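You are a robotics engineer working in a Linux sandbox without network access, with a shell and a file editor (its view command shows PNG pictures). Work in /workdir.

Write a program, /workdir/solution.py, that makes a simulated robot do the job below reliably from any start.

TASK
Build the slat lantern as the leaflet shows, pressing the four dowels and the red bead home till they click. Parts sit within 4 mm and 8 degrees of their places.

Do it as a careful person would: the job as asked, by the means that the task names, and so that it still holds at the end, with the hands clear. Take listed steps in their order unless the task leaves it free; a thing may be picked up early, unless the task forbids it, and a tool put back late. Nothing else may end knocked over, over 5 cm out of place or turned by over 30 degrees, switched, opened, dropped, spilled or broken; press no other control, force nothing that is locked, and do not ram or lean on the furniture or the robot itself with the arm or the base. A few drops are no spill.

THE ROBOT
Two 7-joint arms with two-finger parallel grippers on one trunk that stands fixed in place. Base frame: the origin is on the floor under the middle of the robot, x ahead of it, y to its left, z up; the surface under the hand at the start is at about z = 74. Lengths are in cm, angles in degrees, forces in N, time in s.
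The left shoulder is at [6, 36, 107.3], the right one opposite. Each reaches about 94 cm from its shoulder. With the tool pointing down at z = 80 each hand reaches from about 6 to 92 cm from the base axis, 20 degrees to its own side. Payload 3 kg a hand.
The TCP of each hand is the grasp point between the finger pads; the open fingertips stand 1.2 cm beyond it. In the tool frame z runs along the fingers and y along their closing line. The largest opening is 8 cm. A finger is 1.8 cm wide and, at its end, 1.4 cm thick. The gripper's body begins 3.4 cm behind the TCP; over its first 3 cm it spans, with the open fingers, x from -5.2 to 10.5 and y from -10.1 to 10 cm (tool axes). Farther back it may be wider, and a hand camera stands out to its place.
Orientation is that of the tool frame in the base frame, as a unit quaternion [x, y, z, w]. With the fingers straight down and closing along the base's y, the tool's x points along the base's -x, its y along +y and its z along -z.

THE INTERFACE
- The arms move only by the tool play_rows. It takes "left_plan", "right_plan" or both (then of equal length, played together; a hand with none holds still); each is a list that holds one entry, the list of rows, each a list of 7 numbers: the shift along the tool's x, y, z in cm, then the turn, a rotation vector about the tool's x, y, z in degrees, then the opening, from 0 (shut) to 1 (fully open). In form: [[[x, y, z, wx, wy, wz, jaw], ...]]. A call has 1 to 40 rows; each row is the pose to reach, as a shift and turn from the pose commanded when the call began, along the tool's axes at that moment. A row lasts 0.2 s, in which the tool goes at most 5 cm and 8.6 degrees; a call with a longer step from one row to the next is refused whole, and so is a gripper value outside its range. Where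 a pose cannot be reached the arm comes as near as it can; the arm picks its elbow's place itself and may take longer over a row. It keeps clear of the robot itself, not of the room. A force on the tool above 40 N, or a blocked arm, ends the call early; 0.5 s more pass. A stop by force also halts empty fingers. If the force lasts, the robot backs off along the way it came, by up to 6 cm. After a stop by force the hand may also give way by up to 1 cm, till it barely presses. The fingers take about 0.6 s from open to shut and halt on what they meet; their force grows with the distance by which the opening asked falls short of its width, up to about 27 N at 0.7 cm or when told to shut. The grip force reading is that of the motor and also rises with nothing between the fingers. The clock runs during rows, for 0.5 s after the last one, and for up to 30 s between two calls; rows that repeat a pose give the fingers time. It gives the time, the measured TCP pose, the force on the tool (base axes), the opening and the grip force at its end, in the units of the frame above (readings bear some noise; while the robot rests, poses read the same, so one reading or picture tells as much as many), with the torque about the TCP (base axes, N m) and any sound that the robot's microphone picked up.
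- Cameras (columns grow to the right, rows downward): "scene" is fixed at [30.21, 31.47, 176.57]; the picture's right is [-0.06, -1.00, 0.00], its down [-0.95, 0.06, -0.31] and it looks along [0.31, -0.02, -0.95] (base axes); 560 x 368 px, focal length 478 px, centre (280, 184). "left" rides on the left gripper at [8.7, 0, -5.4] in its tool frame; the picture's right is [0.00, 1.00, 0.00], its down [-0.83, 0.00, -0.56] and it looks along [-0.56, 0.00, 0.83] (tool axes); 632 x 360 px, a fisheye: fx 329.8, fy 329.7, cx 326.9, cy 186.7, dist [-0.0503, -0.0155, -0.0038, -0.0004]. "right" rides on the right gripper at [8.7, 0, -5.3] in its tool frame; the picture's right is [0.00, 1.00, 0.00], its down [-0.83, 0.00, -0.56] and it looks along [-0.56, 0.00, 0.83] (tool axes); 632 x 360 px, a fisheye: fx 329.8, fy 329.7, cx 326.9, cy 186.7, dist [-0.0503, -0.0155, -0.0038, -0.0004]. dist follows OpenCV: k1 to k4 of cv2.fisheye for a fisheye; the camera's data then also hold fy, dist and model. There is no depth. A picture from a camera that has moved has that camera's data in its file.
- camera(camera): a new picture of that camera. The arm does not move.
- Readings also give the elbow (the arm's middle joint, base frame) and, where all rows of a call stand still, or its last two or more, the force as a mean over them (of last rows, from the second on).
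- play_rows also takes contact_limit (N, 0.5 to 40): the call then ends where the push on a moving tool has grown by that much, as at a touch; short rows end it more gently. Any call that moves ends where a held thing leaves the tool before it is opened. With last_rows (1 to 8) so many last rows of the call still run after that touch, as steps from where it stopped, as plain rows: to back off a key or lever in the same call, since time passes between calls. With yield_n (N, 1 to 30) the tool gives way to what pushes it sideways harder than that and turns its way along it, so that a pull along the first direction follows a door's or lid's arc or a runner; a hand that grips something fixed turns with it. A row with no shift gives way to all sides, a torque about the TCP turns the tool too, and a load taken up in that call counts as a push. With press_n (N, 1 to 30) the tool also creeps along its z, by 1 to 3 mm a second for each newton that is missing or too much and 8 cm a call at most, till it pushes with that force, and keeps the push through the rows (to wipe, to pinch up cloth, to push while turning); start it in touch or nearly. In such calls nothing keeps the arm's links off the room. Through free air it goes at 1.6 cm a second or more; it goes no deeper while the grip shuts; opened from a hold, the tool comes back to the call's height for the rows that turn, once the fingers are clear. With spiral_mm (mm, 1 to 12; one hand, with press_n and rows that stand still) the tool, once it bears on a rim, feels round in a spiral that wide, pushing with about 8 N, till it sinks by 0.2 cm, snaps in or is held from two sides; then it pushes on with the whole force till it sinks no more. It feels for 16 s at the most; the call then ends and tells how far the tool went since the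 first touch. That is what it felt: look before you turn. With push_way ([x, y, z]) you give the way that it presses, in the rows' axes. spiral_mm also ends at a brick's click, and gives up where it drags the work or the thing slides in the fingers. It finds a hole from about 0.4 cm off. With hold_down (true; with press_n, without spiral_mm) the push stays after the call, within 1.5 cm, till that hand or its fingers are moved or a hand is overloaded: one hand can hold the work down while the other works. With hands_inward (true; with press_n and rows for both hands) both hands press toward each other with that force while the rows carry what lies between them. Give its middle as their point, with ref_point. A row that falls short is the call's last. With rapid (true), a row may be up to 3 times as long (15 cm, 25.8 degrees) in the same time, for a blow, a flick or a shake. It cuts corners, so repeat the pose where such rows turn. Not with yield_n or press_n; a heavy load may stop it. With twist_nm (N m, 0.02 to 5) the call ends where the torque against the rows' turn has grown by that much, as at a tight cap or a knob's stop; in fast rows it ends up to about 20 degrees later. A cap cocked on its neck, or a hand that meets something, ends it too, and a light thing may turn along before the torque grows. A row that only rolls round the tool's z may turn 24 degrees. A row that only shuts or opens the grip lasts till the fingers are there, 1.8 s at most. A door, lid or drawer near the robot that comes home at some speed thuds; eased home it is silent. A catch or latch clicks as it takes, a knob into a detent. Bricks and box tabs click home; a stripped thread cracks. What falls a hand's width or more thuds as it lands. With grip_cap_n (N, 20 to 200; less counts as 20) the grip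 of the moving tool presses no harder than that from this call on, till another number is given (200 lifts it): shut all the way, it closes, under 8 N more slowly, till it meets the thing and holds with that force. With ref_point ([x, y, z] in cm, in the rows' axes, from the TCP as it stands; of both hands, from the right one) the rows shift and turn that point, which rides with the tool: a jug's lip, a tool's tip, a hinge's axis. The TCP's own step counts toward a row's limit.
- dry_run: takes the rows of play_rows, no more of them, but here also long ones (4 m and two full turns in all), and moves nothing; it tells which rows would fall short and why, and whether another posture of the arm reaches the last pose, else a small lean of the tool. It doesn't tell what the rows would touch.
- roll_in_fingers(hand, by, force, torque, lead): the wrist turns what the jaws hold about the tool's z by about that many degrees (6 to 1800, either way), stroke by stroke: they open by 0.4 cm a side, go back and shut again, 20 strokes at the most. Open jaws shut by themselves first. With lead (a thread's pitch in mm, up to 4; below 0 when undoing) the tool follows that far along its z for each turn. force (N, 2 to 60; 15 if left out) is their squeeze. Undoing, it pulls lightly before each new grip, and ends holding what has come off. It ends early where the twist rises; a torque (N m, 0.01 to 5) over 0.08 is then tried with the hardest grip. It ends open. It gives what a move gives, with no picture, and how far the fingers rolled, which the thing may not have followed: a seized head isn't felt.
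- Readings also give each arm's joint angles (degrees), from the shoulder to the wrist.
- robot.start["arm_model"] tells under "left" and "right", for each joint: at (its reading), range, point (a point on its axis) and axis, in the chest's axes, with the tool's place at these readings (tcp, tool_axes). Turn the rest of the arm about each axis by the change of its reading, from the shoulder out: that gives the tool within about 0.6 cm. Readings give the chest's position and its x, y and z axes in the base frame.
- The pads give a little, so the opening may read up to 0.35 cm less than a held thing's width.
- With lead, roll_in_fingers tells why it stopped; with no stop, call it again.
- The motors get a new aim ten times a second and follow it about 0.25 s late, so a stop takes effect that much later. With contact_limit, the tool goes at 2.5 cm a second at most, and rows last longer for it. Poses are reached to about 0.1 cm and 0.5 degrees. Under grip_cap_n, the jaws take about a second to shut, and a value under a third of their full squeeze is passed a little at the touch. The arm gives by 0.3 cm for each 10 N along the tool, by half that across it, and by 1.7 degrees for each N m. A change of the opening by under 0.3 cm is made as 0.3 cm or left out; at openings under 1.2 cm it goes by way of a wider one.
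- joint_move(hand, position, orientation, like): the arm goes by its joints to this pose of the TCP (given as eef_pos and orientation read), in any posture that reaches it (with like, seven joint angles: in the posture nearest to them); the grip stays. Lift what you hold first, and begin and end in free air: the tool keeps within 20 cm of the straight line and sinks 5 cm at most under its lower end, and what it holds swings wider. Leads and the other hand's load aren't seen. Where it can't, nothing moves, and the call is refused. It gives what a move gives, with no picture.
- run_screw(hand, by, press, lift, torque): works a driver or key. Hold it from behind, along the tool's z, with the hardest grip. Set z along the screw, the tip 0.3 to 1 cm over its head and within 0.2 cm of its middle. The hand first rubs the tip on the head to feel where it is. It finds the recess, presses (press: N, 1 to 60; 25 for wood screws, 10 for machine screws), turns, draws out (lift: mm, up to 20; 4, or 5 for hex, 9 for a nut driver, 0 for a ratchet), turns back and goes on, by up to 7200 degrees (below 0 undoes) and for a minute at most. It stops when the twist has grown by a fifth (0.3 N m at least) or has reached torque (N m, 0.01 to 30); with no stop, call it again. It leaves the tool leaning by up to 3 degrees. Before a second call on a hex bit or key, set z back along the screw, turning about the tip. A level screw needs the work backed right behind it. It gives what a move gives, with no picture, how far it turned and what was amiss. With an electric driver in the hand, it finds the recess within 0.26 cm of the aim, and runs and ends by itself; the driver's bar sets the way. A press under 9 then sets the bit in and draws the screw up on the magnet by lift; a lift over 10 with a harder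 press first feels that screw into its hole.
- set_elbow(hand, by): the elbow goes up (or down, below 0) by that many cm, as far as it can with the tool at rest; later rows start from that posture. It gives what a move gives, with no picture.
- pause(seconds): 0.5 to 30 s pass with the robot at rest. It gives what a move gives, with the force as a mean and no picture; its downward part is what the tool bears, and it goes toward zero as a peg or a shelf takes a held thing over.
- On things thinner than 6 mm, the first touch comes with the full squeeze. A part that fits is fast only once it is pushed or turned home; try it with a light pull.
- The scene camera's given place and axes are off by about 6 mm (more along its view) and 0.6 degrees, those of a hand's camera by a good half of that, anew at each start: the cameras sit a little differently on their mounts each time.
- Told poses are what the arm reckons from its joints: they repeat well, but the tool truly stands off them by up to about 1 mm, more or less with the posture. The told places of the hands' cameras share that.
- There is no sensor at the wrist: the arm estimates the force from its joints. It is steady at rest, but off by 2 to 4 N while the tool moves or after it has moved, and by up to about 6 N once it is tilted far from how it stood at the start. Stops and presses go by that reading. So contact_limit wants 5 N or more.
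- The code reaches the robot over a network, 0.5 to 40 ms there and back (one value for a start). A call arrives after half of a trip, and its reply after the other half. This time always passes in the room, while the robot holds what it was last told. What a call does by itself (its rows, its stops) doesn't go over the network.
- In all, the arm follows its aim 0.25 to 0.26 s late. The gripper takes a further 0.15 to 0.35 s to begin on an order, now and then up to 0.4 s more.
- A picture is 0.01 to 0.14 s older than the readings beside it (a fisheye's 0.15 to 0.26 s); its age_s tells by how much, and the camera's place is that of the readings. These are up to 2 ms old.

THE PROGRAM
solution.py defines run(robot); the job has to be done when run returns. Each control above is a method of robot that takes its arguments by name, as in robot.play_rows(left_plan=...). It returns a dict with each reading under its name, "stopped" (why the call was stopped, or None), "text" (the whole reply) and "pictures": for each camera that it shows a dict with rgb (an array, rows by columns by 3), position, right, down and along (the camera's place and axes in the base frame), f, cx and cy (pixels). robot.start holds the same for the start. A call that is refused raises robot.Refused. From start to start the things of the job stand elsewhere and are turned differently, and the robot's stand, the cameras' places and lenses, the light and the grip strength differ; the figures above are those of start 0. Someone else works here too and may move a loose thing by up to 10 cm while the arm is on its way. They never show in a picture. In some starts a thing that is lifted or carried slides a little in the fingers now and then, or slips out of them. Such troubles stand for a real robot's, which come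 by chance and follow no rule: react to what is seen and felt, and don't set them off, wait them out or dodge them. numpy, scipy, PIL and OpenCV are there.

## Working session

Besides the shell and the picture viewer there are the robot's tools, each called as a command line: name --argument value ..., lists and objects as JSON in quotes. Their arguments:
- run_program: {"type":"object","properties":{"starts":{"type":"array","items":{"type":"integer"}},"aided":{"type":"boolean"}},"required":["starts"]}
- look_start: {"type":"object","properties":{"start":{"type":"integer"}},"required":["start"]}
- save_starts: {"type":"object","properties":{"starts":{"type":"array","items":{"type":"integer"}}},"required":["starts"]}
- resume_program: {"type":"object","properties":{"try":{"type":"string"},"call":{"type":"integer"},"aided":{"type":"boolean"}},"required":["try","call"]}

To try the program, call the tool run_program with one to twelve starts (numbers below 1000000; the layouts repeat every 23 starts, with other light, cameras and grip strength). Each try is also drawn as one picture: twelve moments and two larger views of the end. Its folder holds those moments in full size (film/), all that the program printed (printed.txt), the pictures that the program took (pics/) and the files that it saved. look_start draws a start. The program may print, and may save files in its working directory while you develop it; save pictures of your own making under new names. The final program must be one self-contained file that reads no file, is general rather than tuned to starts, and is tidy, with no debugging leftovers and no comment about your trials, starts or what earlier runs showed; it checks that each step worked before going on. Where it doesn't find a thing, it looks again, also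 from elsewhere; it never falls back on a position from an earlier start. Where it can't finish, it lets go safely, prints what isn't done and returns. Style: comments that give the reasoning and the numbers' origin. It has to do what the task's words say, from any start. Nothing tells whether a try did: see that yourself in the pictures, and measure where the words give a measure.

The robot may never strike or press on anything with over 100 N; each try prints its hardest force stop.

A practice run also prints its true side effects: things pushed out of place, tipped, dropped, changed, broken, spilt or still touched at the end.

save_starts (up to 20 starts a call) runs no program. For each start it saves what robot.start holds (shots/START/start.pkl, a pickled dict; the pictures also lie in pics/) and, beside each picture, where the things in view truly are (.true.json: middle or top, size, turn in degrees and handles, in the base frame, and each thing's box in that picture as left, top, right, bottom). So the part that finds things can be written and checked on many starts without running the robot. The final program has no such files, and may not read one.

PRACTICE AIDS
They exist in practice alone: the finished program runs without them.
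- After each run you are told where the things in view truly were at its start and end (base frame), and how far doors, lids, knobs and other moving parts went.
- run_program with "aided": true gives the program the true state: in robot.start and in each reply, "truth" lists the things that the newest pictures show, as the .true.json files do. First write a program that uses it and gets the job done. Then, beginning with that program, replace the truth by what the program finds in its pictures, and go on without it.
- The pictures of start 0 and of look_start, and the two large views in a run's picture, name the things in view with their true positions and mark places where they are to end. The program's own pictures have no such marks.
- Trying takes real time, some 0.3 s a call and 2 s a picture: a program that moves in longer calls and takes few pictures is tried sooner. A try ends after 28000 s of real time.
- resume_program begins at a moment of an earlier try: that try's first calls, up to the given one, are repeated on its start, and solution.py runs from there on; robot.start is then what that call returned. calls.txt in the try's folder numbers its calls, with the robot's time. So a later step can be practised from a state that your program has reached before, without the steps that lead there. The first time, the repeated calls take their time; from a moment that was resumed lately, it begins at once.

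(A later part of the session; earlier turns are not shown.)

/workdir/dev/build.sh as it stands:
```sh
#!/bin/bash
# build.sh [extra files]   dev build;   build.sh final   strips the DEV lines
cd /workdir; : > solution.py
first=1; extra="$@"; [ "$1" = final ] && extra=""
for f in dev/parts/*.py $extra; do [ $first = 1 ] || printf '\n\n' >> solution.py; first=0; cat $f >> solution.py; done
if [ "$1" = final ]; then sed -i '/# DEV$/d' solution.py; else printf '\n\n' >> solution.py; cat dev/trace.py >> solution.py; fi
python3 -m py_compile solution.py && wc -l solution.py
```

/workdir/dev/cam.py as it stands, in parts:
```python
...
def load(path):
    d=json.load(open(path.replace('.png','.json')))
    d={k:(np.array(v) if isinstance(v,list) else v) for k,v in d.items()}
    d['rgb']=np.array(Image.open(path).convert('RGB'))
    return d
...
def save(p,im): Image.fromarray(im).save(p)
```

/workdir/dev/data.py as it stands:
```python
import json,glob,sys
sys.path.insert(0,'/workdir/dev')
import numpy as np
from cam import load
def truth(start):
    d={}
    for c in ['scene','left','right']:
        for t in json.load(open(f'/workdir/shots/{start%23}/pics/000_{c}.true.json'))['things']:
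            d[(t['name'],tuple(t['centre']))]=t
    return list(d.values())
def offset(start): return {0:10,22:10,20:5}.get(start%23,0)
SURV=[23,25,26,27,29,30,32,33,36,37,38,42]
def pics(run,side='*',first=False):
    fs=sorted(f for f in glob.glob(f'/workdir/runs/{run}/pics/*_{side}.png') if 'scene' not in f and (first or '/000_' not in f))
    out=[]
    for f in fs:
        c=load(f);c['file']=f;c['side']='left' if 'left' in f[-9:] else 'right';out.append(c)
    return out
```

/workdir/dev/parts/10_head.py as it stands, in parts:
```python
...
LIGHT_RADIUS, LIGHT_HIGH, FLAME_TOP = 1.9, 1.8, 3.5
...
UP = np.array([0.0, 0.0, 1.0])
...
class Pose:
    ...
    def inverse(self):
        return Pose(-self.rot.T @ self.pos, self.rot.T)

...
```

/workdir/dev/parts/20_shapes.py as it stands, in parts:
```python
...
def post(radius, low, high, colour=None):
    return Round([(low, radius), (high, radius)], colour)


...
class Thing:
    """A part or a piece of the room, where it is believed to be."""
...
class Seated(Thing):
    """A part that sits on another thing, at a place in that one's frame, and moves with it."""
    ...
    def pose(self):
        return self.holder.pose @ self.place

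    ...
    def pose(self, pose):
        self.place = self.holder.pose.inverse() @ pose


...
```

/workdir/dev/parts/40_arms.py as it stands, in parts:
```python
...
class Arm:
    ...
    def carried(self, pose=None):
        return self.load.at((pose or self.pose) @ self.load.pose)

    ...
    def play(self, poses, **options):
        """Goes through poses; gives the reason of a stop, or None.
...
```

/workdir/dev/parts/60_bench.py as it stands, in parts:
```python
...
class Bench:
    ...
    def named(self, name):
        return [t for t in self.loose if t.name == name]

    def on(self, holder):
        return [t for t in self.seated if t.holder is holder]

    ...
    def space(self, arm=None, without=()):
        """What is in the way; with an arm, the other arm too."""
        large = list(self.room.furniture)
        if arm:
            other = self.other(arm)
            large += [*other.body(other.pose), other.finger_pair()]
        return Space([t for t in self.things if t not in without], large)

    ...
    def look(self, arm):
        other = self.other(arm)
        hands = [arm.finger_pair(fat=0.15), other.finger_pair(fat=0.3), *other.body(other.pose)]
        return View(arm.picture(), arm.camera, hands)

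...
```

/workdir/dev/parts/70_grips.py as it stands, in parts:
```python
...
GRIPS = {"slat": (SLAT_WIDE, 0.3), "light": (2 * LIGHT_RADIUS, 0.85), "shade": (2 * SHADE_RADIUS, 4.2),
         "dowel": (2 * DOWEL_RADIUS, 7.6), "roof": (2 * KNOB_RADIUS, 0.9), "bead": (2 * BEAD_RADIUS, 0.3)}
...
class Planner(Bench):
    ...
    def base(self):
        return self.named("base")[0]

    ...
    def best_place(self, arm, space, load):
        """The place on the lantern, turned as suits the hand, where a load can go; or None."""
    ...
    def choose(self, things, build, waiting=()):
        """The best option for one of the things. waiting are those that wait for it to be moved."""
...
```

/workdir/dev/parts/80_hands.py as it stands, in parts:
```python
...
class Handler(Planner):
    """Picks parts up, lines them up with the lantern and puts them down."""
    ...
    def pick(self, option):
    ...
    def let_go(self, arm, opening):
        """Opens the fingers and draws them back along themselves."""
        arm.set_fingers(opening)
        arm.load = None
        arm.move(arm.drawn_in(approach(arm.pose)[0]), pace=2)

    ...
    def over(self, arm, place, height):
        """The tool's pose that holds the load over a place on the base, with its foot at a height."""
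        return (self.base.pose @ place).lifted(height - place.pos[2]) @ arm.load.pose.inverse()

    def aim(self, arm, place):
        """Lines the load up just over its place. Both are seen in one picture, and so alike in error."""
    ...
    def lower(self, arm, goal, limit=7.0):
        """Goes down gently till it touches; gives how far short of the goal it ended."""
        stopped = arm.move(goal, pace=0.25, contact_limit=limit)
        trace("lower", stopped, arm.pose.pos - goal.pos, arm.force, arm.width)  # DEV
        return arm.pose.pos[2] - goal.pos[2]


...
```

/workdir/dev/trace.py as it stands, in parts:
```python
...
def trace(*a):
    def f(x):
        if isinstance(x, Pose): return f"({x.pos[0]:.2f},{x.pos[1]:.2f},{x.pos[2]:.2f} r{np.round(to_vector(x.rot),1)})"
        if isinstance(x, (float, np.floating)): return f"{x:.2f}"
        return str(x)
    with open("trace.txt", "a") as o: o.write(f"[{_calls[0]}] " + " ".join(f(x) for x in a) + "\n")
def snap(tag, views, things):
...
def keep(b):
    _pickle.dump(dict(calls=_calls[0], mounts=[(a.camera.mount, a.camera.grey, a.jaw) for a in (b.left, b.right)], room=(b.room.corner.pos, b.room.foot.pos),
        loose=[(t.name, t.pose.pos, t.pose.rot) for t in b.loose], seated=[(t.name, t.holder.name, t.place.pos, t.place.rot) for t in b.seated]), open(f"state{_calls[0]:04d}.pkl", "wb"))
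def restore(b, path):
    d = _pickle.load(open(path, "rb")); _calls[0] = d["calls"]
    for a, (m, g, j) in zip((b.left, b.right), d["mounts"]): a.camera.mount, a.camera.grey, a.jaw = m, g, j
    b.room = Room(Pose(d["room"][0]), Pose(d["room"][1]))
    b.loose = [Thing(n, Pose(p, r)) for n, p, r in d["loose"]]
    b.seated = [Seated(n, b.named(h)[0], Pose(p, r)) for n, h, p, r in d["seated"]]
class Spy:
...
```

```bash
cd /workdir && cat dev/parts/70_grips.py dev/parts/80_hands.py dev/exp/e1.py dev/trace.py
```

```text
# ---------------------------------------------------------------------------------------------
# Grips and places
# ---------------------------------------------------------------------------------------------
# For each kind: its width between the fingers, and how high over its foot the fingertips stay.
# They have to clear the ring (tea light) and the plate (roof); shade and dowel are held at the top.
GRIPS = {"slat": (SLAT_WIDE, 0.3), "light": (2 * LIGHT_RADIUS, 0.85), "shade": (2 * SHADE_RADIUS, 4.2),
         "dowel": (2 * DOWEL_RADIUS, 7.6), "roof": (2 * KNOB_RADIUS, 0.9), "bead": (2 * BEAD_RADIUS, 0.3)}
PAD = 0.45  # the point of the pads, beyond the TCP, that is put on the thing's axis
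HOVER = 6.5  # a hand looks from this high over its grip; a whole slat is in view from there

Grip = namedtuple("Grip", "cost pose opening pitch offset")


def grips(thing, arm):
    """The ways in which an arm could reach and grip a thing, the plainest first.

    The closing line is always level. A pitch about it adds reach and takes the hand away from what
    stands beside the thing; so does a grip off a slat's middle.
    """
    width, floor = GRIPS[thing.kind]
    bearing = heading(thing.pose.pos - arm.shoulder)
    if thing.kind == "slat":
        yaws, offsets = thing.pose.yaw + np.array([0, 180]), (0, -1, 1, -2, 2, -3, 3, -4, 4)
    else:
        yaws, offsets = bearing + np.arange(0, 360, 15), (0,)
    found = []
    for yaw, offset, pitch in itertools.product(yaws, offsets, (0, *range(-44, 45, 8))):
        lean = np.radians(abs(pitch))
        height = floor + (TIP - PAD) * np.cos(lean) + 0.9 * np.sin(lean)
        pose = tool(thing.pose.outward([offset, 0, height]), yaw, pitch) @ Pose([0, 0, -PAD])
        if arm.reaches(pose):
            cost = abs(pitch) / 12 + 0.8 * abs(offset) + abs(wrap(yaw - bearing)) / 70
            cost += max(0, 2 - arm.spare(pose)) / 2
            found += [Grip(cost + extra, pose, width + 2 * gap, pitch, offset)
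                      for gap, extra in ((0.75, 0), (0.4, 0.4), (0.25, 1.5))]
    return sorted(found, key=lambda grip: grip.cost)


def held(thing, pose):
    """The thing in the frame of the tool that grips it, with its y axis along the closing line if it is round."""
    own = pose.inverse() @ thing.pose
    if thing.is_round:
        own = frame(own.pos, own.rot[:, 2], np.cross([0, 1, 0], own.rot[:, 2]))
    return Thing(thing.name, own)


def approach(pose):
    """The way to a grip, along the fingers; the thing is in the middle of the picture all along it."""
    return [pose @ Pose([0, 0, -HOVER * share]) for share in (1, 0.6, 0.3, 0)]


def lift_off(arm, pose):
    """The way up from a grip: straight, till a dowel is out of its hole, then as the reach allows."""
    return [pose.lifted(2.6), arm.drawn_in(pose.lifted(5))]


def places(name, done):
    """Where the next part of this name may go, in the base's frame; done lists the parts there."""
    kind, top = name.split()[-1], BASE_HIGH
    if kind == "dowel":
        spots = [standing(x, y, 0, top - DOWEL_SUNK) for x in (-HOLE, HOLE) for y in (-HOLE, HOLE)]
    elif kind == "slat":
        # The lowest pair lies along the base's grain, each further one across the one before.
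        layer = LAYERS.index(name.split()[0])
        spots = [standing(0, 0, 90 * layer, top + layer * SLAT_HIGH) @ Pose([0, y, 0]) for y in (-HOLE, HOLE)]
    else:
        top += {"roof": len(LAYERS) * SLAT_HIGH, "bead": len(LAYERS) * SLAT_HIGH + KNOB_TOP}.get(kind, 0)
        spots = [standing(0, 0, 0, top)]
    return [s for s in spots if not any(t.name == name and norm(t.place.pos - s.pos) < 3 for t in done)]


def turns_of(thing):
    """The turns about its axis that leave a thing looking the same."""
    step = 15 if thing.is_round else 90 if thing.kind == "roof" else 180
    return [Pose(rot=turn("z", yaw)) for yaw in range(0, 360, step)]


DOWEL_TOP = BASE_HIGH - DOWEL_SUNK + DOWEL_LONG


def entry(name):
    """How high over the base's foot a part is when it begins to engage, and when it is let go.

    A slat is let go on the dowels as soon as the inner finger comes to the shade's rim.
    """
    kind, seat = name.split()[-1], places(name, [])[0].pos[2]
    if kind == "slat":
        return DOWEL_TOP, BASE_HIGH + SHADE_HIGH
    return {"light": BASE_HIGH + RING_HIGH, "shade": BASE_HIGH + FLAME_TOP, "dowel": BASE_HIGH,
            "roof": DOWEL_TOP, "bead": seat + PIN_TOP - KNOB_TOP}[kind], seat


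def upright(pose):
    """The pose, stood straight by the shortest turn."""
    return Pose(pose.pos, from_vector(swing(pose.rot[:, 2], UP)) @ pose.rot)


# A way to get at a thing: by a grip, to build it in or just to put it elsewhere, or by raking it
# along a stroke; blockers are the parts that have to be moved first.
Option = namedtuple("Option", "cost arm thing action grip stroke blockers")


class Planner(Bench):
    """Chooses grips, places and what to move first."""

    @property
    def base(self):
        return self.named("base")[0]

    def movable(self, things):
        return all(t in self.loose and t.kind in GRIPS for t in things)

    def blockers(self, arm, space, poses, width):
        """The parts in the way of these poses, or None if something is that can't be moved."""
        found = set()
        for pose in poses:
            found |= self.in_way(arm, space, pose, width)
            if arm.spare(pose) < -0.5 or not self.movable(found):
                return None
        return found

    def best_place(self, arm, space, load):
        """The place on the lantern, turned as suits the hand, where a load can go; or None."""
        engage, release = entry(load.name)
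        opening = GRIPS[load.kind][0] + 0.8
        # The far places come first, so that the hand never has to lean over what it has built.
        spots = sorted(places(load.name, self.on(self.base)),
                       key=lambda s: -norm(self.base.pose.outward(s.pos) - arm.shoulder))
        for spot in spots:
            ends = [(spot @ t, self.base.pose @ spot @ t @ load.pose.inverse()) for t in turns_of(load)]
            for place, end in sorted(ends, key=lambda e: abs(arm.roll(e[1]) + ROLL_MIDDLE)):
                poses = [end.lifted(z - place.pos[2]) for z in (release, engage + 1.5)]
                if all(arm.reaches(p) and not self.in_way(arm, space, p, opening) for p in poses):
                    return place
        return None

    def grip_options(self, thing, arm, build):
        """The options by a grip, up to the first that nothing is in the way of."""
        space, placeable = self.space(), {}
        for grip in grips(thing, arm):
            if build and (abs(grip.offset) > 2 or grip.cost > 7):
                continue
            poses = approach(grip.pose)[::-1] + lift_off(arm, grip.pose)
            blockers = self.blockers(arm, space, poses, grip.opening)
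            if blockers is None or thing in blockers:
                continue
            load = held(thing, grip.pose)
            key = (grip.pitch, round(load.pose.pos[0], 1))
            if build and key not in placeable:
                placeable[key] = self.best_place(arm, self.space(without=[thing]), load)
            if not build or placeable[key]:
                yield Option(grip.cost, arm, thing, "build" if build else "shift", grip, None, blockers)
                if not blockers:
                    return

    def rake_options(self, slat):
        """Strokes that draw a slat sideways, with the fingers behind it, to where it can be gripped.

        The hand is 20 cm wide along its closing line but thin across it, so that the fingers get
        behind a slat that lies too near to the wall to be gripped.
        """
        arm, space, rest = self.left, self.space(), self.space(without=[slat])
        fixed = Space([t for t in self.things if not self.movable([t])], self.room.furniture)
        for side, offset in itertools.product((90, -90), (0, -2, 2)):
            away = turn("z", slat.pose.yaw + side)[:, 0]
            for length in np.arange(2, 15):
                end = slat.at(slat.pose.shifted(-away * length))
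                if not self.room.on_table(end.corners()).all():
                    break
                if any(g.cost < 6 and not self.in_way(arm, fixed, g.pose, g.opening)
                       and not self.in_way(arm, fixed, g.pose.shifted(away), g.opening)
                       for g in grips(end, arm)[:60]):
                    yield from self.strokes(slat, away, offset, length, space, rest)
                    break

    def strokes(self, slat, away, offset, length, space, rest):
        arm = self.left
        swept = set().union(*(rest.touched(slat.at(slat.pose.shifted(-away * d)), 0.4)
                              for d in np.arange(1, length + 1))) - {self.room.table}
        for pitch in (0, 8, 14, 20, 24):
            lean = np.radians(pitch)
            # The fingers' near face passes 0.35 behind the slat's top edge, their tips 0.3 over the table.
            height = 0.3 + TIP * np.cos(lean) + 0.9 * np.sin(lean)
            behind = SLAT_WIDE / 2 + 0.35 + 0.9 / np.cos(lean) + (SLAT_HIGH - height) * np.tan(lean)
            start = tool(slat.pose.outward([offset, 0, height]) + away * behind, heading(away), pitch)
            stroke = [start.shifted(-away * d) for d in np.linspace(0, length + 0.35, 4)]
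            if not all(arm.reaches(p) for p in stroke) or not self.movable(swept):
                continue
            opening = 6 - 2 * abs(offset)
            down = self.blockers(arm, space, approach(start)[::-1], opening)
            along = None if down is None else self.blockers(arm, rest, stroke + [stroke[-1].lifted(3)], opening)
            if along is not None and slat not in down:
                grip = Grip(0, start, opening, pitch, offset)
                yield Option(pitch / 12 + length / 4 + abs(offset), arm, slat, "rake", grip,
                             -away * (length + 0.35), swept | down | along)

    def choose(self, things, build, waiting=()):
        """The best option for one of the things. waiting are those that wait for it to be moved."""
        def best(options):
            options = [o for o in options if not o.blockers & set(waiting)]
            return min(options, key=lambda o: o.cost + 6 * len(o.blockers) + 5 * (o.action != "build"),
                       default=None)

        options = [o for t in things for o in self.grip_options(t, self.left, build)]
        if any(not o.blockers for o in options):
            return best(o for o in options if not o.blockers)
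        for thing in things:
            if thing in self.seated:
                options += self.grip_options(thing, self.right, True)
                continue
            options += self.grip_options(thing, self.right, False)
            if build:
                options += self.grip_options(thing, self.left, False)
            if thing.kind == "slat":
                options += self.rake_options(thing)
        return best(options)

    def free_spot(self, arm, load):
        """A pose on the table where a load is out of the way and easy for the left hand to take."""
        space, spots = self.space(without=[load]), []
        for x, y, yaw in itertools.product(range(5, 28, 2), range(-66, -21, 2), (0, -90, 90, 180)):
            spots.append((abs(x - 11) + abs(y + 38) / 2 + abs(yaw) / 12, x, y, yaw))
        for _, x, y, yaw in sorted(spots):
            laid = load.at(self.room.corner @ standing(x, y, yaw, 0))
            if not self.room.on_table(laid.corners(), 1).all() or space.touched(laid, 2.6) - {self.room.table}:
                continue
            end = laid.pose @ load.pose.inverse()
            if not arm.reaches(end) or self.blockers(arm, space, approach(end), arm.width + 1) != set():
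                continue
            if any(self.blockers(self.left, space, approach(g.pose), g.opening) == set()
                   for g in grips(laid, self.left)[:9] if g.cost < 2.5):
                return laid.pose
        return None
# ---------------------------------------------------------------------------------------------
# Handling parts
# ---------------------------------------------------------------------------------------------
class Handler(Planner):
    """Picks parts up, lines them up with the lantern and puts them down."""

    def scene(self):
        """All that can hide something from a camera."""
        return [*self.things, self.room.leaflet, *(a.carried() for a in (self.left, self.right) if a.load)]

    def refit(self, thing, view):
        """Fits a standing thing to a new picture; tells whether it was found there."""
        before = thing.pose
        riders = [t for t in self.on(thing) if t.kind in ("dowel", "roof")]
        score = fit(thing, [view], freedom_of(thing), self.scene(), riders=riders)
        trace("refit", thing.name, score, thing.pose.pos - before.pos, wrap(thing.pose.yaw - before.yaw))  # DEV
        if score < 0.45:
            thing.pose = before
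        return score >= 0.45

    def come_to(self, option):
        """Looks at a thing from just above it, and puts the fingers round it (or behind it)."""
        arm, thing, grip = option.arm, option.thing, option.grip
        own = thing.pose.inverse() @ grip.pose
        arm.set_fingers(grip.opening)
        self.travel(arm, approach(grip.pose)[0])
        view = self.look(arm)
        found = self.refit(getattr(thing, "holder", thing), view)
        snap("pick " + thing.name, [view], [thing])  # DEV
        if not found:
            raise Trouble(f"the {thing.name} isn't where it was")
        way = approach(thing.pose @ own)
        stopped = arm.move(way[1], way[-1], pace=0.5, contact_limit=TOUCH)
        trace("down", stopped, arm.pose.pos - way[-1].pos, arm.force, arm.joints)  # DEV
        if not arm.pose.close_to(way[-1]):
            arm.move(way[0])
            raise Trouble(f"something is in the way at the {thing.name}")

    def pick(self, option):
        arm, thing = option.arm, option.thing
        self.come_to(option)
        load = held(thing, arm.pose)
        load.pose.pos[1] = 0.0  # the fingers draw it to their middle
        arm.set_fingers(0, grip_cap_n=20 if thing.kind == "shade" else 200)
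        trace("gripped", thing.name, arm.width, arm.force, load.pose)  # DEV
        if not holds(arm, load):
            self.let_go(arm, option.grip.opening)
            raise Trouble(f"the fingers missed the {thing.name}")
        (self.loose if thing in self.loose else self.seated).remove(thing)
        arm.load = load
        stopped = arm.move(*lift_off(arm, arm.pose), pace=1.2)
        trace("lifted", stopped, arm.width, arm.force)  # DEV

    def let_go(self, arm, opening):
        """Opens the fingers and draws them back along themselves."""
        arm.set_fingers(opening)
        arm.load = None
        arm.move(arm.drawn_in(approach(arm.pose)[0]), pace=2)

    def see_load(self, arm, views):
        """Finds how the load sits in the fingers. The pads leave it free in their own plane only."""
        if not holds(arm, arm.load):
            raise Trouble(f"the {arm.load.name} has slipped out of the fingers")
        load = arm.carried()
        freedom = (1, 0.1, 1, 0.6, 8, 0 if load.is_round else 3 if load.kind == "roof" else 0.6)
        score = fit(load, views, freedom, [], (1.0, 0.5, 0.25, 0.15))
        trace("load", load.name, score, arm.carried().pose.inverse() @ load.pose)  # DEV
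        if score < 0.4:
            raise Trouble(f"the {load.name} isn't seen as it should sit in the fingers")
        arm.load = load.at(arm.pose.inverse() @ load.pose)

    def post_witness(self, arm):
        """Puts the other hand where it sees the load from the side; tells whether that could be done."""
        witness, target = self.other(arm), arm.carried().middle
        side = heading(arm.pose.rot[:, 1])
        side += 180 * (np.sin(np.radians(side)) * witness.sign > 0)
        for swerve, far, high in itertools.product((0, -20, 20, -35, 35), (24, 29), (17, 22)):
            place = target * [1, 1, 0] + UP * (TABLE + high) - far * turn("z", side + swerve)[:, 0]
            spot = tool(place, side + swerve, 14)
            if self.route(witness, spot):
                witness.set_fingers(8)
                self.travel(witness, spot)
                return True
        return False

    def register(self, view):
        """Ties a view to the base as the other camera sees it, so that their errors drop out."""
        view.told, grey = view.pose, view.camera.grey
        view.camera = Camera()
        view.camera.grey = grey
        for reach in (0.6, 0.3):
            edges = [Edges(t, view, reach, self.scene()) for t in (self.base, *self.on(self.base))
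                     if t.kind in ("base", "dowel", "roof")]
            adjust(edges, {}, [view.camera])
        trace("register", agreement(edges), view.camera.mount)  # DEV
        return view

    def over(self, arm, place, height):
        """The tool's pose that holds the load over a place on the base, with its foot at a height."""
        return (self.base.pose @ place).lifted(height - place.pos[2]) @ arm.load.pose.inverse()

    def aim(self, arm, place):
        """Lines the load up just over its place. Both are seen in one picture, and so alike in error."""
        height = entry(arm.load.name)[0] + 0.8
        self.travel(arm, self.over(arm, place, height))
        witnessed = arm.load.kind == "dowel" and self.post_witness(arm)
        for _ in range(4):
            views = [self.look(arm)]
            if not self.refit(self.base, views[0]):
                raise Trouble("the base isn't where it was")
            if witnessed:
                views.append(self.register(self.look(self.other(arm))))
            self.see_load(arm, views)
            snap("aim " + arm.load.name, views, [arm.carried(), self.base, *self.on(self.base)])  # DEV
            goal = self.over(arm, place, height)
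            settled = arm.pose.close_to(goal)
            trace("aim", goal.pos - arm.pose.pos, to_vector(goal.rot @ arm.pose.rot.T))  # DEV
            arm.move(goal, pace=1, settle=0 if settled else 2)
            if settled:
                return
        raise Trouble(f"the {arm.load.name} can't be lined up")

    def lower(self, arm, goal, limit=7.0):
        """Goes down gently till it touches; gives how far short of the goal it ended."""
        stopped = arm.move(goal, pace=0.25, contact_limit=limit)
        trace("lower", stopped, arm.pose.pos - goal.pos, arm.force, arm.width)  # DEV
        return arm.pose.pos[2] - goal.pos[2]


def holds(arm, load):
    """Whether the opening is that of the load; the pads give by up to 0.35."""
    return -0.5 < arm.width - GRIPS[load.kind][0] < 0.25
def run(robot):
    b = Handler(Spy(robot)); L = b.left
    b.survey()
    for t in b.loose: trace(t.name, t.pose)
    trace(b.left.camera.mount, b.right.camera.mount, b.room.corner, b.room.foot)
    keep(b)
    for name in ("tea light", "shade"):
        o = b.choose(b.named(name), True); trace(o.action, o.grip.pitch, o.blockers)
        b.pick(o)
        place = b.best_place(L, b.space(), L.load)
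        b.aim(L, place)
        b.lower(L, b.over(L, place, place.pos[2] - 0.3))
        b.seated.append(Seated(name, b.base, place))
        b.let_go(L, GRIPS[L.load.kind][0] + 1.5)
        keep(b)
    o = b.choose(b.on(b.named("rack")[0]), True); trace(o.action, o.grip.pitch, o.blockers)
    b.pick(o)
    place = b.best_place(L, b.space(), L.load)
    b.aim(L, place)
    b.lower(L, b.over(L, place, place.pos[2] - 0.5))
    snap("in", [b.look(L), b.look(b.right)], [L.carried()])
    way = list(map(float, L.pose.rot.T @ -UP))
    for n in (8, 14, 20, 28):
        L.play([L.pose] * 6, press_n=n, push_way=way)
        trace("press", n, L.carried().pose.pos, L.force, L.text.split("\n")[:3])
    snap("in", [b.look(L), b.look(b.right)], [L.carried()])
    b.seated.append(Seated("dowel", b.base, place))
    b.let_go(L, 2.5)
    snap("out", [b.look(L), b.look(b.right)], b.on(b.base))
    keep(b)
import pickle as _pickle, time as _time
np.set_printoptions(precision=2, suppress=True, linewidth=200)
_log = []
_calls = [0]
def trace(*a):
    def f(x):
        if isinstance(x, Pose): return f"({x.pos[0]:.2f},{x.pos[1]:.2f},{x.pos[2]:.2f} r{np.round(to_vector(x.rot),1)})"
        if isinstance(x, (float, np.floating)): return f"{x:.2f}"
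        return str(x)
    with open("trace.txt", "a") as o: o.write(f"[{_calls[0]}] " + " ".join(f(x) for x in a) + "\n")
def snap(tag, views, things):
    ims = []
    for v in views:
        im = cv2.resize(v.rgb.astype(np.uint8), None, fx=1.5, fy=1.5, interpolation=cv2.INTER_CUBIC)
        for t in things:
            for s in t.solids:
                p, n = outline(s, t.pose, v, 4); P = t.pose.outward(p)
                if len(P):
                    for u in v.project(P[v.shows(P)]): cv2.circle(im, tuple(int(k) for k in ((u + .5) * 1.5 - .5).round()), 0, (0, 255, 255), -1)
        ims.append(im[::-1, ::-1])
    cv2.imwrite(f"s{_calls[0]:04d}_{tag.replace(' ', '_')}.jpg", np.hstack(ims)[..., ::-1], [1, 92])
def keep(b):
    _pickle.dump(dict(calls=_calls[0], mounts=[(a.camera.mount, a.camera.grey, a.jaw) for a in (b.left, b.right)], room=(b.room.corner.pos, b.room.foot.pos),
        loose=[(t.name, t.pose.pos, t.pose.rot) for t in b.loose], seated=[(t.name, t.holder.name, t.place.pos, t.place.rot) for t in b.seated]), open(f"state{_calls[0]:04d}.pkl", "wb"))
def restore(b, path):
    d = _pickle.load(open(path, "rb")); _calls[0] = d["calls"]
    for a, (m, g, j) in zip((b.left, b.right), d["mounts"]): a.camera.mount, a.camera.grey, a.jaw = m, g, j
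    b.room = Room(Pose(d["room"][0]), Pose(d["room"][1]))
    b.loose = [Thing(n, Pose(p, r)) for n, p, r in d["loose"]]
    b.seated = [Seated(n, b.named(h)[0], Pose(p, r)) for n, h, p, r in d["seated"]]
class Spy:
    def __init__(s, r): s._r = r; s.start = r.start; s.Refused = r.Refused
    def __getattr__(s, n):
        def call(**k):
            _calls[0] += 1
            r = getattr(s._r, n)(**k)
            with open("replies.txt", "a") as o: o.write(f"[{_calls[0]}] {n} { {a: b for a, b in k.items() if 'plan' not in a} }\n{r['text']}\n")
            return r
        return call
```

```bash
cd /workdir && cat runs/008_start9/trace.txt && tail -60 runs/008_start9/replies.txt | cut -c1-220 && ls runs/008_start9/pics | tail -8 && cat dev/lib.py
```

```text
[25] base (74.76,14.48,74.00 r[0. 0. 1.])
[25] roof (63.77,-15.04,74.00 r[ 0.   0.  87.4])
[25] rack (79.38,-6.59,74.00 r[ 0.   0.  89.9])
[25] shade (55.02,21.50,74.00 r[0. 0. 0.])
[25] red slat (74.59,47.78,74.00 r[0.  0.  0.7])
[25] red slat (60.32,38.21,74.00 r[  0.    0.  155.2])
[25] orange slat (74.74,32.62,74.00 r[0.  0.  2.7])
[25] orange slat (62.63,28.25,74.00 r[  0.    0.  174.8])
[25] yellow slat (59.90,44.12,74.00 r[0.  0.  0.5])
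[25] yellow slat (75.95,37.39,74.00 r[ 0.  0. -0.])
[25] green slat (89.30,42.64,74.00 r[  0.    0.  167.6])
[25] green slat (60.63,5.36,74.00 r[0.  0.  7.7])
[25] blue slat (72.43,23.87,74.00 r[  0.    0.  177.3])
[25] blue slat (61.63,32.47,74.00 r[0.  0.  1.8])
[25] tea light (73.20,-2.60,74.00 r[0. 0. 0.])
[25] bead (64.64,-2.22,74.00 r[0. 0. 0.])
[25] [-0.22 -0.19  0.04 -0.35  0.08  0.36] [ 0.37 -0.14 -0.54 -0.08 -0.29 -0.1 ] (51.90,51.70,74.00 r[0. 0. 0.]) (83.30,16.00,74.00 r[0. 0. 0.])
[25] build 4 set()
[28] refit tea light 0.98 [0.08 0.02 0.  ] 0.00
[29] down None [-0.02  0.03  0.04] [ 1.2 -0.9  0.7] [ 24.2  64.7   8.6  64.1 -10.2  47.8   4.4]
[30] gripped tea light 3.48 [ 2.  -0.9  0.6] (0.08,0.00,2.10 r[   0.  -175.9    0.2])
[31] lifted None 3.48 [ 3.8  0.  -3. ]
[33] refit base 0.89 [-0.02  0.01  0.  ] 0.12
[33] load tea light 0.38 (-0.00,-0.00,-0.00 r[ 0. -0.  0.])
left_joint angles: [24.2, 64.8, 8.6, 63.9, -10.2, 47.9, 4.4]
left_elbow: [34.7, 21.7, 113.4]
right_eef_pos: [51.87, -41.92, 101.2]
right_orientation: [0.002, 1.0, -0.001, -0.001]
right_wrist_force: [0.1, 1.2, -0.1]
right_mean force: [-0.05, 1.33, -0.18]
right_ft_torque: [-0.07, -0.1, -0.14]
right_width: 8.0
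right_finger_force: 0.1
right_joint angles: [-10.8, -10.2, 3.5, 139.5, 0.6, 50.8, -7.4]
right_elbow: [8.59, -36.0, 139.9]
left joints allow a turn about the tool's z of: [230.0, -130.0]
chest position: [0.01, -0.0, 107.3]
chest axes: [[1.0, 0.0, 0.0], [0.0, 1.0, 0.0], [0.0, 0.0, 1.0]]
[31] play_rows {}
time_s: 88.5
left_eef_pos: [73.28, -2.54, 81.07]
left_orientation: [0.258, 0.966, -0.01, 0.033]
left_wrist_force: [3.8, 0.0, -3.0]
left_ft_torque: [0.04, 0.28, 0.02]
left_width: 3.48
left_finger_force: 34.5
left_joint angles: [22.6, 59.2, 10.9, 66.9, -11.8, 50.9, 5.2]
left_elbow: [34.31, 22.61, 116.48]
right_eef_pos: [51.88, -41.92, 101.2]
right_orientation: [0.002, 1.0, -0.001, -0.002]
right_wrist_force: [0.1, 1.6, 0.4]
right_ft_torque: [-0.05, -0.07, -0.13]
right_width: 8.0
right_finger_force: 0.1
right_joint angles: [-10.8, -10.2, 3.5, 139.5, 0.6, 50.8, -7.4]
right_elbow: [8.59, -36.0, 139.9]
left joints allow a turn about the tool's z of: [230.0, -130.0]
chest position: [0.02, -0.0, 107.3]
chest axes: [[1.0, 0.0, -0.0001], [0.0, 1.0, 0.0], [0.0001, 0.0, 1.0]]
[32] play_rows {}
time_s: 91.1
left_eef_pos: [74.69, 14.5, 80.0]
left_orientation: [0.124, 0.992, -0.004, 0.033]
left_wrist_force: [1.6, -1.2, -0.9]
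left_mean force: [1.76, -1.03, -0.81]
left_ft_torque: [0.23, 0.15, 0.03]
left_width: 3.48
left_finger_force: 34.7
left_joint angles: [11.5, 49.0, 7.0, 87.1, -8.3, 40.6, 7.9]
left_elbow: [34.38, 29.21, 121.8]
right_eef_pos: [51.87, -41.93, 101.2]
right_orientation: [0.002, 1.0, -0.001, -0.001]
right_wrist_force: [0.1, 1.2, 0.0]
right_mean force: [0.06, 1.16, -0.05]
right_ft_torque: [0.08, -0.07, -0.13]
right_width: 8.0
right_finger_force: 0.0
right_joint angles: [-10.8, -10.2, 3.5, 139.5, 0.6, 50.8, -7.4]
right_elbow: [8.59, -36.0, 139.9]
left joints allow a turn about the tool's z of: [240.0, -140.0]
chest position: [0.01, -0.0, 107.3]
chest axes: [[1.0, 0.0, 0.0], [0.0, 1.0, 0.0], [0.0, 0.0, 1.0]]
[33] camera {'camera': 'left'}
taken
027_right.json
027_right.png
030_right.json
030_right.png
036_left.json
036_left.png
042_left.json
042_left.png
import glob,sys
sys.path.insert(0,'/workdir/dev')
for _f in sorted(glob.glob('/workdir/dev/parts/*.py')): exec(compile(open(_f).read(),_f,'exec'))
from data import truth,offset,SURV,pics
from PIL import Image
np.set_printoptions(precision=3,suppress=True,linewidth=200)
NOM=Pose([8.66,0,-5.29],np.array([[0,1,0],[-0.8272,0,-0.5619],[-0.5619,0,0.8272]]).T)
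def mkview(c,cams,width=8):
    v=View(c,cams[c['side']]); tool=v.told@NOM.inverse()
    v.hands=[Thing('hand',tool,fingers(width,0.2))]; v.file=c['file']; return v
def truethings(s):
    out=[]
    for t in truth(s):
        n=t['name'].replace('lantern ','').replace('battery ','').replace('cut bottle ','')
        out.append(Thing(n,standing(t['centre'][0],t['centre'][1],t['yaw'],t['foot_top_z'][0])))
    return out
def draw(view,things,k=2,edges=(),others=()):
    im=cv2.resize(view.rgb.astype(np.uint8),None,fx=k,fy=k,interpolation=cv2.INTER_CUBIC)
    for t in things:
        for s in t.solids:
            p,n=outline(s,t.pose,view,3);P=t.pose.outward(p);P=P[view.shows(P,[o for o in others if o is not t])]
            for u in view.project(P): cv2.circle(im,tuple(((u+.5)*k-.5).round().astype(int)),0 if k<2 else 1,(0,255,255),-1)
    for e in edges:
        if e.view is view:
            for u in e.pixels: cv2.circle(im,tuple(((u+.5)*k-.5).round().astype(int)),1,(255,0,255),-1)
    return im
def crop(view,im,P,k,r=100):
    u=((view.project(P)+.5)*k).astype(int);im=np.pad(im,((r,r),(r,r),(0,0)));u=np.clip(u,0,[im.shape[1]-2*r,im.shape[0]-2*r]);return im[u[1]:u[1]+2*r,u[0]:u[0]+2*r]
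def sheet(ims,cols,path='/workdir/v/a.png',rot=True):
    ims=[i[::-1,::-1] if rot else i for i in ims];h=max(i.shape[0] for i in ims);w=max(i.shape[1] for i in ims)
    W=np.zeros((h*((len(ims)+cols-1)//cols),w*cols,3),np.uint8)
    for k,i in enumerate(ims): W[k//cols*h:k//cols*h+i.shape[0],k%cols*w:k%cols*w+i.shape[1]]=i
    Image.fromarray(W).save(path)
import pickle
def calibrated(s):
    m,T=pickle.load(open(f'/workdir/dev/cal/cal{s}.pkl','rb'))
    cams={'left':Camera(),'right':Camera()}
    for k in cams: cams[k].mount=m[k]
    return cams,[mkview(c,cams) for c in pics(f'007_start{s}')],[Thing(n,Pose(p,r)) for n,p,r in T]
def rect(v,pose,hx,hy,res):
    X,Y=np.meshgrid(np.arange(-hx,hx,1/res),np.arange(-hy,hy,1/res))
    return sample(v.rgb,v.project(pose.outward(np.stack([X,Y,0*X],-1)))).astype(np.uint8).copy()
def side(v,p,hx,z0,z1,res,grid=1,yaw=None):
    """vertical plane through p facing the camera, with a cm grid"""
    d=np.array(p,float)-v.pose.pos;a=heading(d)-90 if yaw is None else yaw;u=turn('z',a)[:,0]
    X,Z=np.meshgrid(np.arange(-hx,hx,1/res),np.arange(z1,z0,-1/res))
    im=sample(v.rgb,v.project(np.array(p,float)+X[...,None]*u+Z[...,None]*UP)).astype(np.uint8).copy()
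    for x in np.arange(-int(hx),hx,grid): im[::4,int(round((x+hx)*res))%im.shape[1]]=(0,255,255)
    for z in np.arange(0,z1,grid): im[int(round((z1-z)*res))%im.shape[0],::4]=(0,255,255)
    return im
def vray(v,uv):
    d=(np.array(uv,float)-v.centre)/v.focal;td=norm(d);th=td
    for _ in range(20): th=td/np.polyval([*v.lens[::-1],1],th*th)
    return v.pose.rot@np.r_[np.sin(th)*d/td,np.cos(th)]
def vtri(obs):
    A=np.zeros((3,3));b=np.zeros(3)
    for v,uv in obs:
        d=vray(v,uv);M=np.eye(3)-np.outer(d,d);A+=M;b+=M@v.pose.pos
    return np.linalg.solve(A,b)
def vonz(v,uv,z):
    d=vray(v,uv);return v.pose.pos+d*(z-v.pose.pos[2])/d[2]
```

```bash
cd /workdir && python3 -c "
from PIL import Image
a=Image.open('runs/008_start9/pics/042_left.png').rotate(180);b=Image.open('runs/008_start9/pics/036_left.png').rotate(180)
W=Image.new('RGB',(1264,1440));W.paste(a.resize((1264,720),Image.BICUBIC),(0,0));W.paste(b.resize((1264,720),Image.BICUBIC),(0,720));W.save('v/a.png')"
```

```text
(no output)
```

View /workdir/v/a.png

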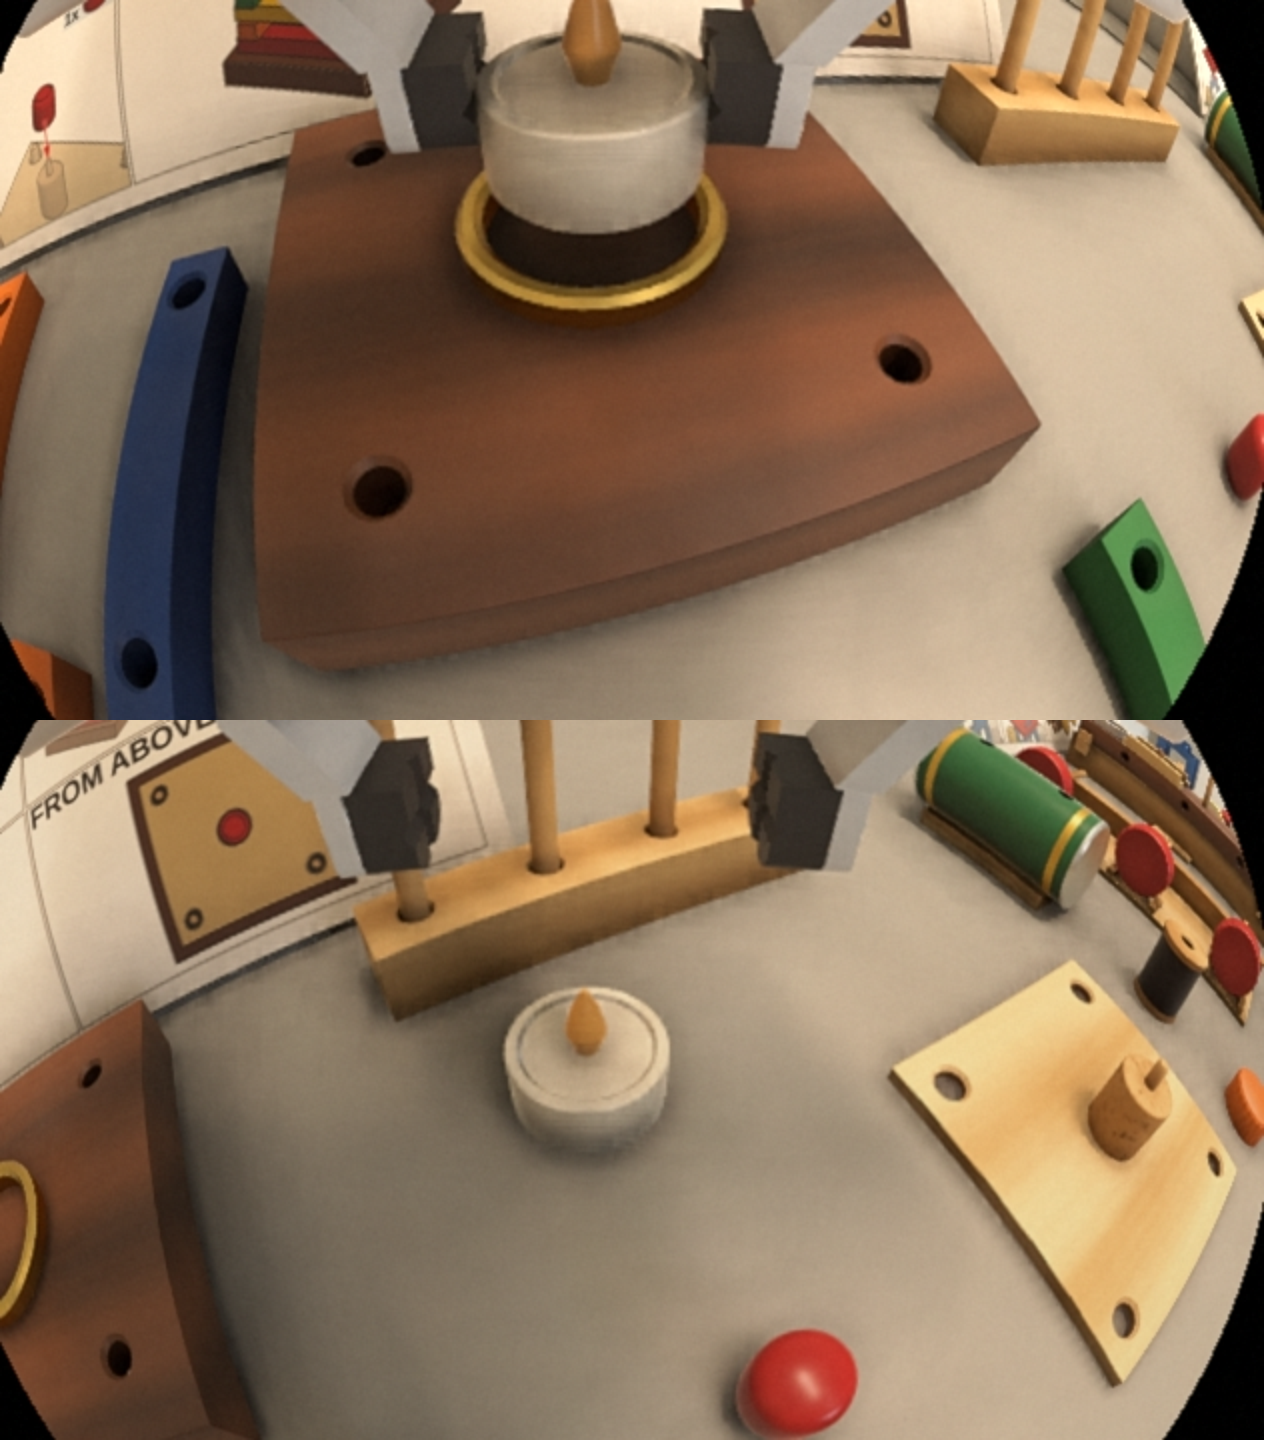

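```bash
cd /workdir && python3 - <<'E'
import re
p='dev/parts/70_grips.py';s=open(p).read()
s=s.replace('''    return Thing(thing.name, own)
''','''    # Over the dark base the tea light's whole side shows, while the fingers cut off its top.
    return Thing(thing.name, own, [post(LIGHT_RADIUS, 0, LIGHT_HIGH, "white")] if thing.kind == "light" else None)
''')
open(p,'w').write(s)
E
cat > dev/exp/e1.py <<'E'
def run(robot):
    b = Handler(Spy(robot)); L = b.left
    restore(b, "/workdir/runs/008_start9/state0025.pkl")
    for name in ("tea light", "shade"):
        o = b.choose(b.named(name), True); trace(o.action, o.grip.pitch, o.blockers)
        b.pick(o)
        place = b.best_place(L, b.space(), L.load)
        b.aim(L, place)
        b.lower(L, b.over(L, place, place.pos[2] - 1.0))
        trace("at", b.base.pose.inverse() @ L.carried().pose)
        snap("in", [b.look(L)], [L.carried()])
        b.seated.append(Seated(name, b.base, place))
        b.let_go(L, GRIPS[L.load.kind][0] + 1.5)
        keep(b)
    o = b.choose(b.on(b.named("rack")[0]), True); trace(o.action, o.grip.pitch, o.blockers)
    b.pick(o)
    place = b.best_place(L, b.space(), L.load)
    b.aim(L, place)
    b.lower(L, b.over(L, place, place.pos[2] - 0.5))
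    trace("at", b.base.pose.inverse() @ L.carried().pose)
    snap("in", [b.look(L), b.look(b.right)], [L.carried()])
    way = list(map(float, L.pose.rot.T @ -UP))
    for n in (8, 14, 20, 28):
        L.play([L.pose] * 6, press_n=n, push_way=way)
        trace("press", n, b.base.pose.inverse() @ L.carried().pose, L.force, L.text.split("\n")[:3])
    snap("in", [b.look(L), b.look(b.right)], [L.carried()])
    b.seated.append(Seated("dowel", b.base, place))
    b.let_go(L, 2.5)
    snap("out", [b.look(L), b.look(b.right)], b.on(b.base))
    keep(b)
E
dev/build.sh dev/exp/e1.py; head -30 runs/008_start9/calls.txt | cut -c1-120 | tail -9
```

```text
1514 solution.py
22 39.6 s camera
23 44.0 s play_rows
24 44.0 s camera
25 47.4 s play_rows
26 75.5 s play_rows
27 80.5 s play_rows
28 80.5 s camera
29 84.3 s play_rows
30 86.4 s play_rows
```

resume_program --try "008_start9" --call 25

```text
start 9: the program crashed; ended at 62 s after 6 calls; force stops 0; side effects: ln light is still touched; picture: runs/009_start9/film.png
truly, at the start (base frame, cm): lantern base middle [74.8, 14.6, 75.5], turned -89.0 degrees; battery tea light middle [73.4, -2.5, 75.7], turned 155.0 degrees; cut bottle shade middle [55.1, 21.6, 77.3], turned -91.0 degrees; red slat middle [60.4, 38.3, 74.7], turned 155.0 degrees; red slat middle [74.7, 47.9, 74.7], turned 1.0 degrees; orange slat middle [62.7, 28.3, 74.7], turned -5.0 degrees; orange slat middle [74.8, 32.7, 74.7], turned 3.0 degrees; yellow slat middle [60.0, 44.2, 74.7], turned 0.0 degrees; yellow slat middle [76.0, 37.5, 74.7], turned 0.0 degrees; green slat middle [60.7, 5.5, 74.7], turned 8.0 degrees; green slat middle [89.3, 42.7, 74.7], turned 168.0 degrees; blue slat middle [61.7, 32.6, 74.7], turned 2.0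 degrees; blue slat middle [72.5, 24.0, 74.7], turned -3.0 degrees; lantern roof middle [63.8, -14.9, 75.8], turned -93.0 degrees; dowel middle [79.5, -0.5, 79.5], turned 180.0 degrees; dowel middle [79.5, -4.5, 79.5], turned 180.0 degrees
truly, at the end (base frame, cm): lantern base middle [74.8, 14.6, 75.5], turned -89.0 degrees; battery tea light middle [73.3, -2.6, 80.8], turned 155.0 degrees; cut bottle shade middle [55.1, 21.6, 77.3], turned -91.0 degrees; red slat middle [60.4, 38.3, 74.7], turned 155.0 degrees; red slat middle [74.7, 47.9, 74.7], turned 1.0 degrees; orange slat middle [62.7, 28.3, 74.7], turned -5.0 degrees; orange slat middle [74.8, 32.7, 74.7], turned 3.0 degrees; yellow slat middle [60.0, 44.2, 74.7], turned 0.0 degrees; yellow slat middle [76.0, 37.5, 74.7], turned 0.0 degrees; green slat middle [60.7, 5.5, 74.7], turned 8.0 degrees; green slat middle [89.3, 42.7, 74.7], turned 168.0 degrees; blue slat middle [61.7, 32.6, 74.7], turned 2.0 degrees; blue slat middle [72.5, 24.0, 74.7], turned -3.0 degrees; lantern roof middle [63.8, -14.9, 75.8], turned -93.0 degrees; dowel middle [79.5, -0.5, 79.5], turned 180.0 degrees; dowel middle [79.5, -4.5, 79.5], turned 180.0 degrees
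Traceback (most recent call last):
  File "solution.py", line 1451, in run
    b.aim(L, place)
    ~~~~~^^^^^^^^^^
  File "solution.py", line 1414, in aim
    self.travel(arm, self.over(arm, place, height))
                     ~~~~~~~~~^^^^^^^^^^^^^^^^^^^^
  File "solution.py", line 1409, in over
    return (self.base.pose @ place).lifted(height - place.pos[2]) @ arm.load.pose.inverse()
            ~~~~~~~~~~~~~~~^~~~~~~
  File "solution.py", line 95, in __matmul__
    return Pose(self.pos + self.rot @ other.pos, self.rot @ other.rot)
                                      ^^^^^^^^^
AttributeError: 'NoneType' object has no attribute 'pos'
```

```bash
cd /workdir && sed -i 's/"light": (2 \* LIGHT_RADIUS, 0.85)/"light": (2 * LIGHT_RADIUS, 0.95)/' dev/parts/70_grips.py && dev/build.sh dev/exp/e1.py
```

```text
1514 solution.py
```

resume_program --try "008_start9" --call 25

```text
start 9: the program crashed; ended at 65 s after 8 calls; force stops 0; side effects: ln light is still touched; picture: runs/010_start9/film.png
truly, at the start (base frame, cm): lantern base middle [74.8, 14.6, 75.5], turned -89.0 degrees; battery tea light middle [73.4, -2.5, 75.7], turned 155.0 degrees; cut bottle shade middle [55.1, 21.6, 77.3], turned -91.0 degrees; red slat middle [60.4, 38.3, 74.7], turned 155.0 degrees; red slat middle [74.7, 47.9, 74.7], turned 1.0 degrees; orange slat middle [62.7, 28.3, 74.7], turned -5.0 degrees; orange slat middle [74.8, 32.7, 74.7], turned 3.0 degrees; yellow slat middle [60.0, 44.2, 74.7], turned 0.0 degrees; yellow slat middle [76.0, 37.5, 74.7], turned 0.0 degrees; green slat middle [60.7, 5.5, 74.7], turned 8.0 degrees; green slat middle [89.3, 42.7, 74.7], turned 168.0 degrees; blue slat middle [61.7, 32.6, 74.7], turned 2.0 degrees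; blue slat middle [72.5, 24.0, 74.7], turned -3.0 degrees; lantern roof middle [63.8, -14.9, 75.8], turned -93.0 degrees; dowel middle [79.5, -0.5, 79.5], turned 180.0 degrees; dowel middle [79.5, -4.5, 79.5], turned 180.0 degrees
truly, at the end (base frame, cm): lantern base middle [74.8, 14.6, 75.5], turned -89.0 degrees; battery tea light middle [74.8, 14.5, 79.7], turned 171.0 degrees; cut bottle shade middle [55.1, 21.6, 77.3], turned -91.0 degrees; red slat middle [60.4, 38.3, 74.7], turned 155.0 degrees; red slat middle [74.7, 47.9, 74.7], turned 1.0 degrees; orange slat middle [62.7, 28.3, 74.7], turned -5.0 degrees; orange slat middle [74.8, 32.7, 74.7], turned 3.0 degrees; yellow slat middle [76.0, 37.5, 74.7], turned 0.0 degrees; green slat middle [60.7, 5.5, 74.7], turned 8.0 degrees; green slat middle [89.3, 42.7, 74.7], turned 168.0 degrees; blue slat middle [61.7, 32.6, 74.7], turned 2.0 degrees; blue slat middle [72.5, 24.0, 74.7], turned -3.0 degrees; lantern roof middle [63.8, -14.9, 75.8], turned -93.0 degrees; dowel middle [79.5, -0.5, 79.5], turned 180.0 degrees; dowel middle [79.5, -4.5, 79.5], turned 180.0 degrees; dowel middle [79.5, -8.5, 79.5], turned 180.0 degrees
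Traceback (most recent call last):
  File "solution.py", line 1451, in run
    b.aim(L, place)
    ~~~~~^^^^^^^^^^
  File "solution.py", line 1422, in aim
    self.see_load(arm, views)
    ~~~~~~~~~~~~~^^^^^^^^^^^^
  File "solution.py", line 1378, in see_load
    raise Trouble(f"the {load.name} isn't seen as it should sit in the fingers")
<run_path>.Trouble: the tea light isn't seen as it should sit in the fingers
```

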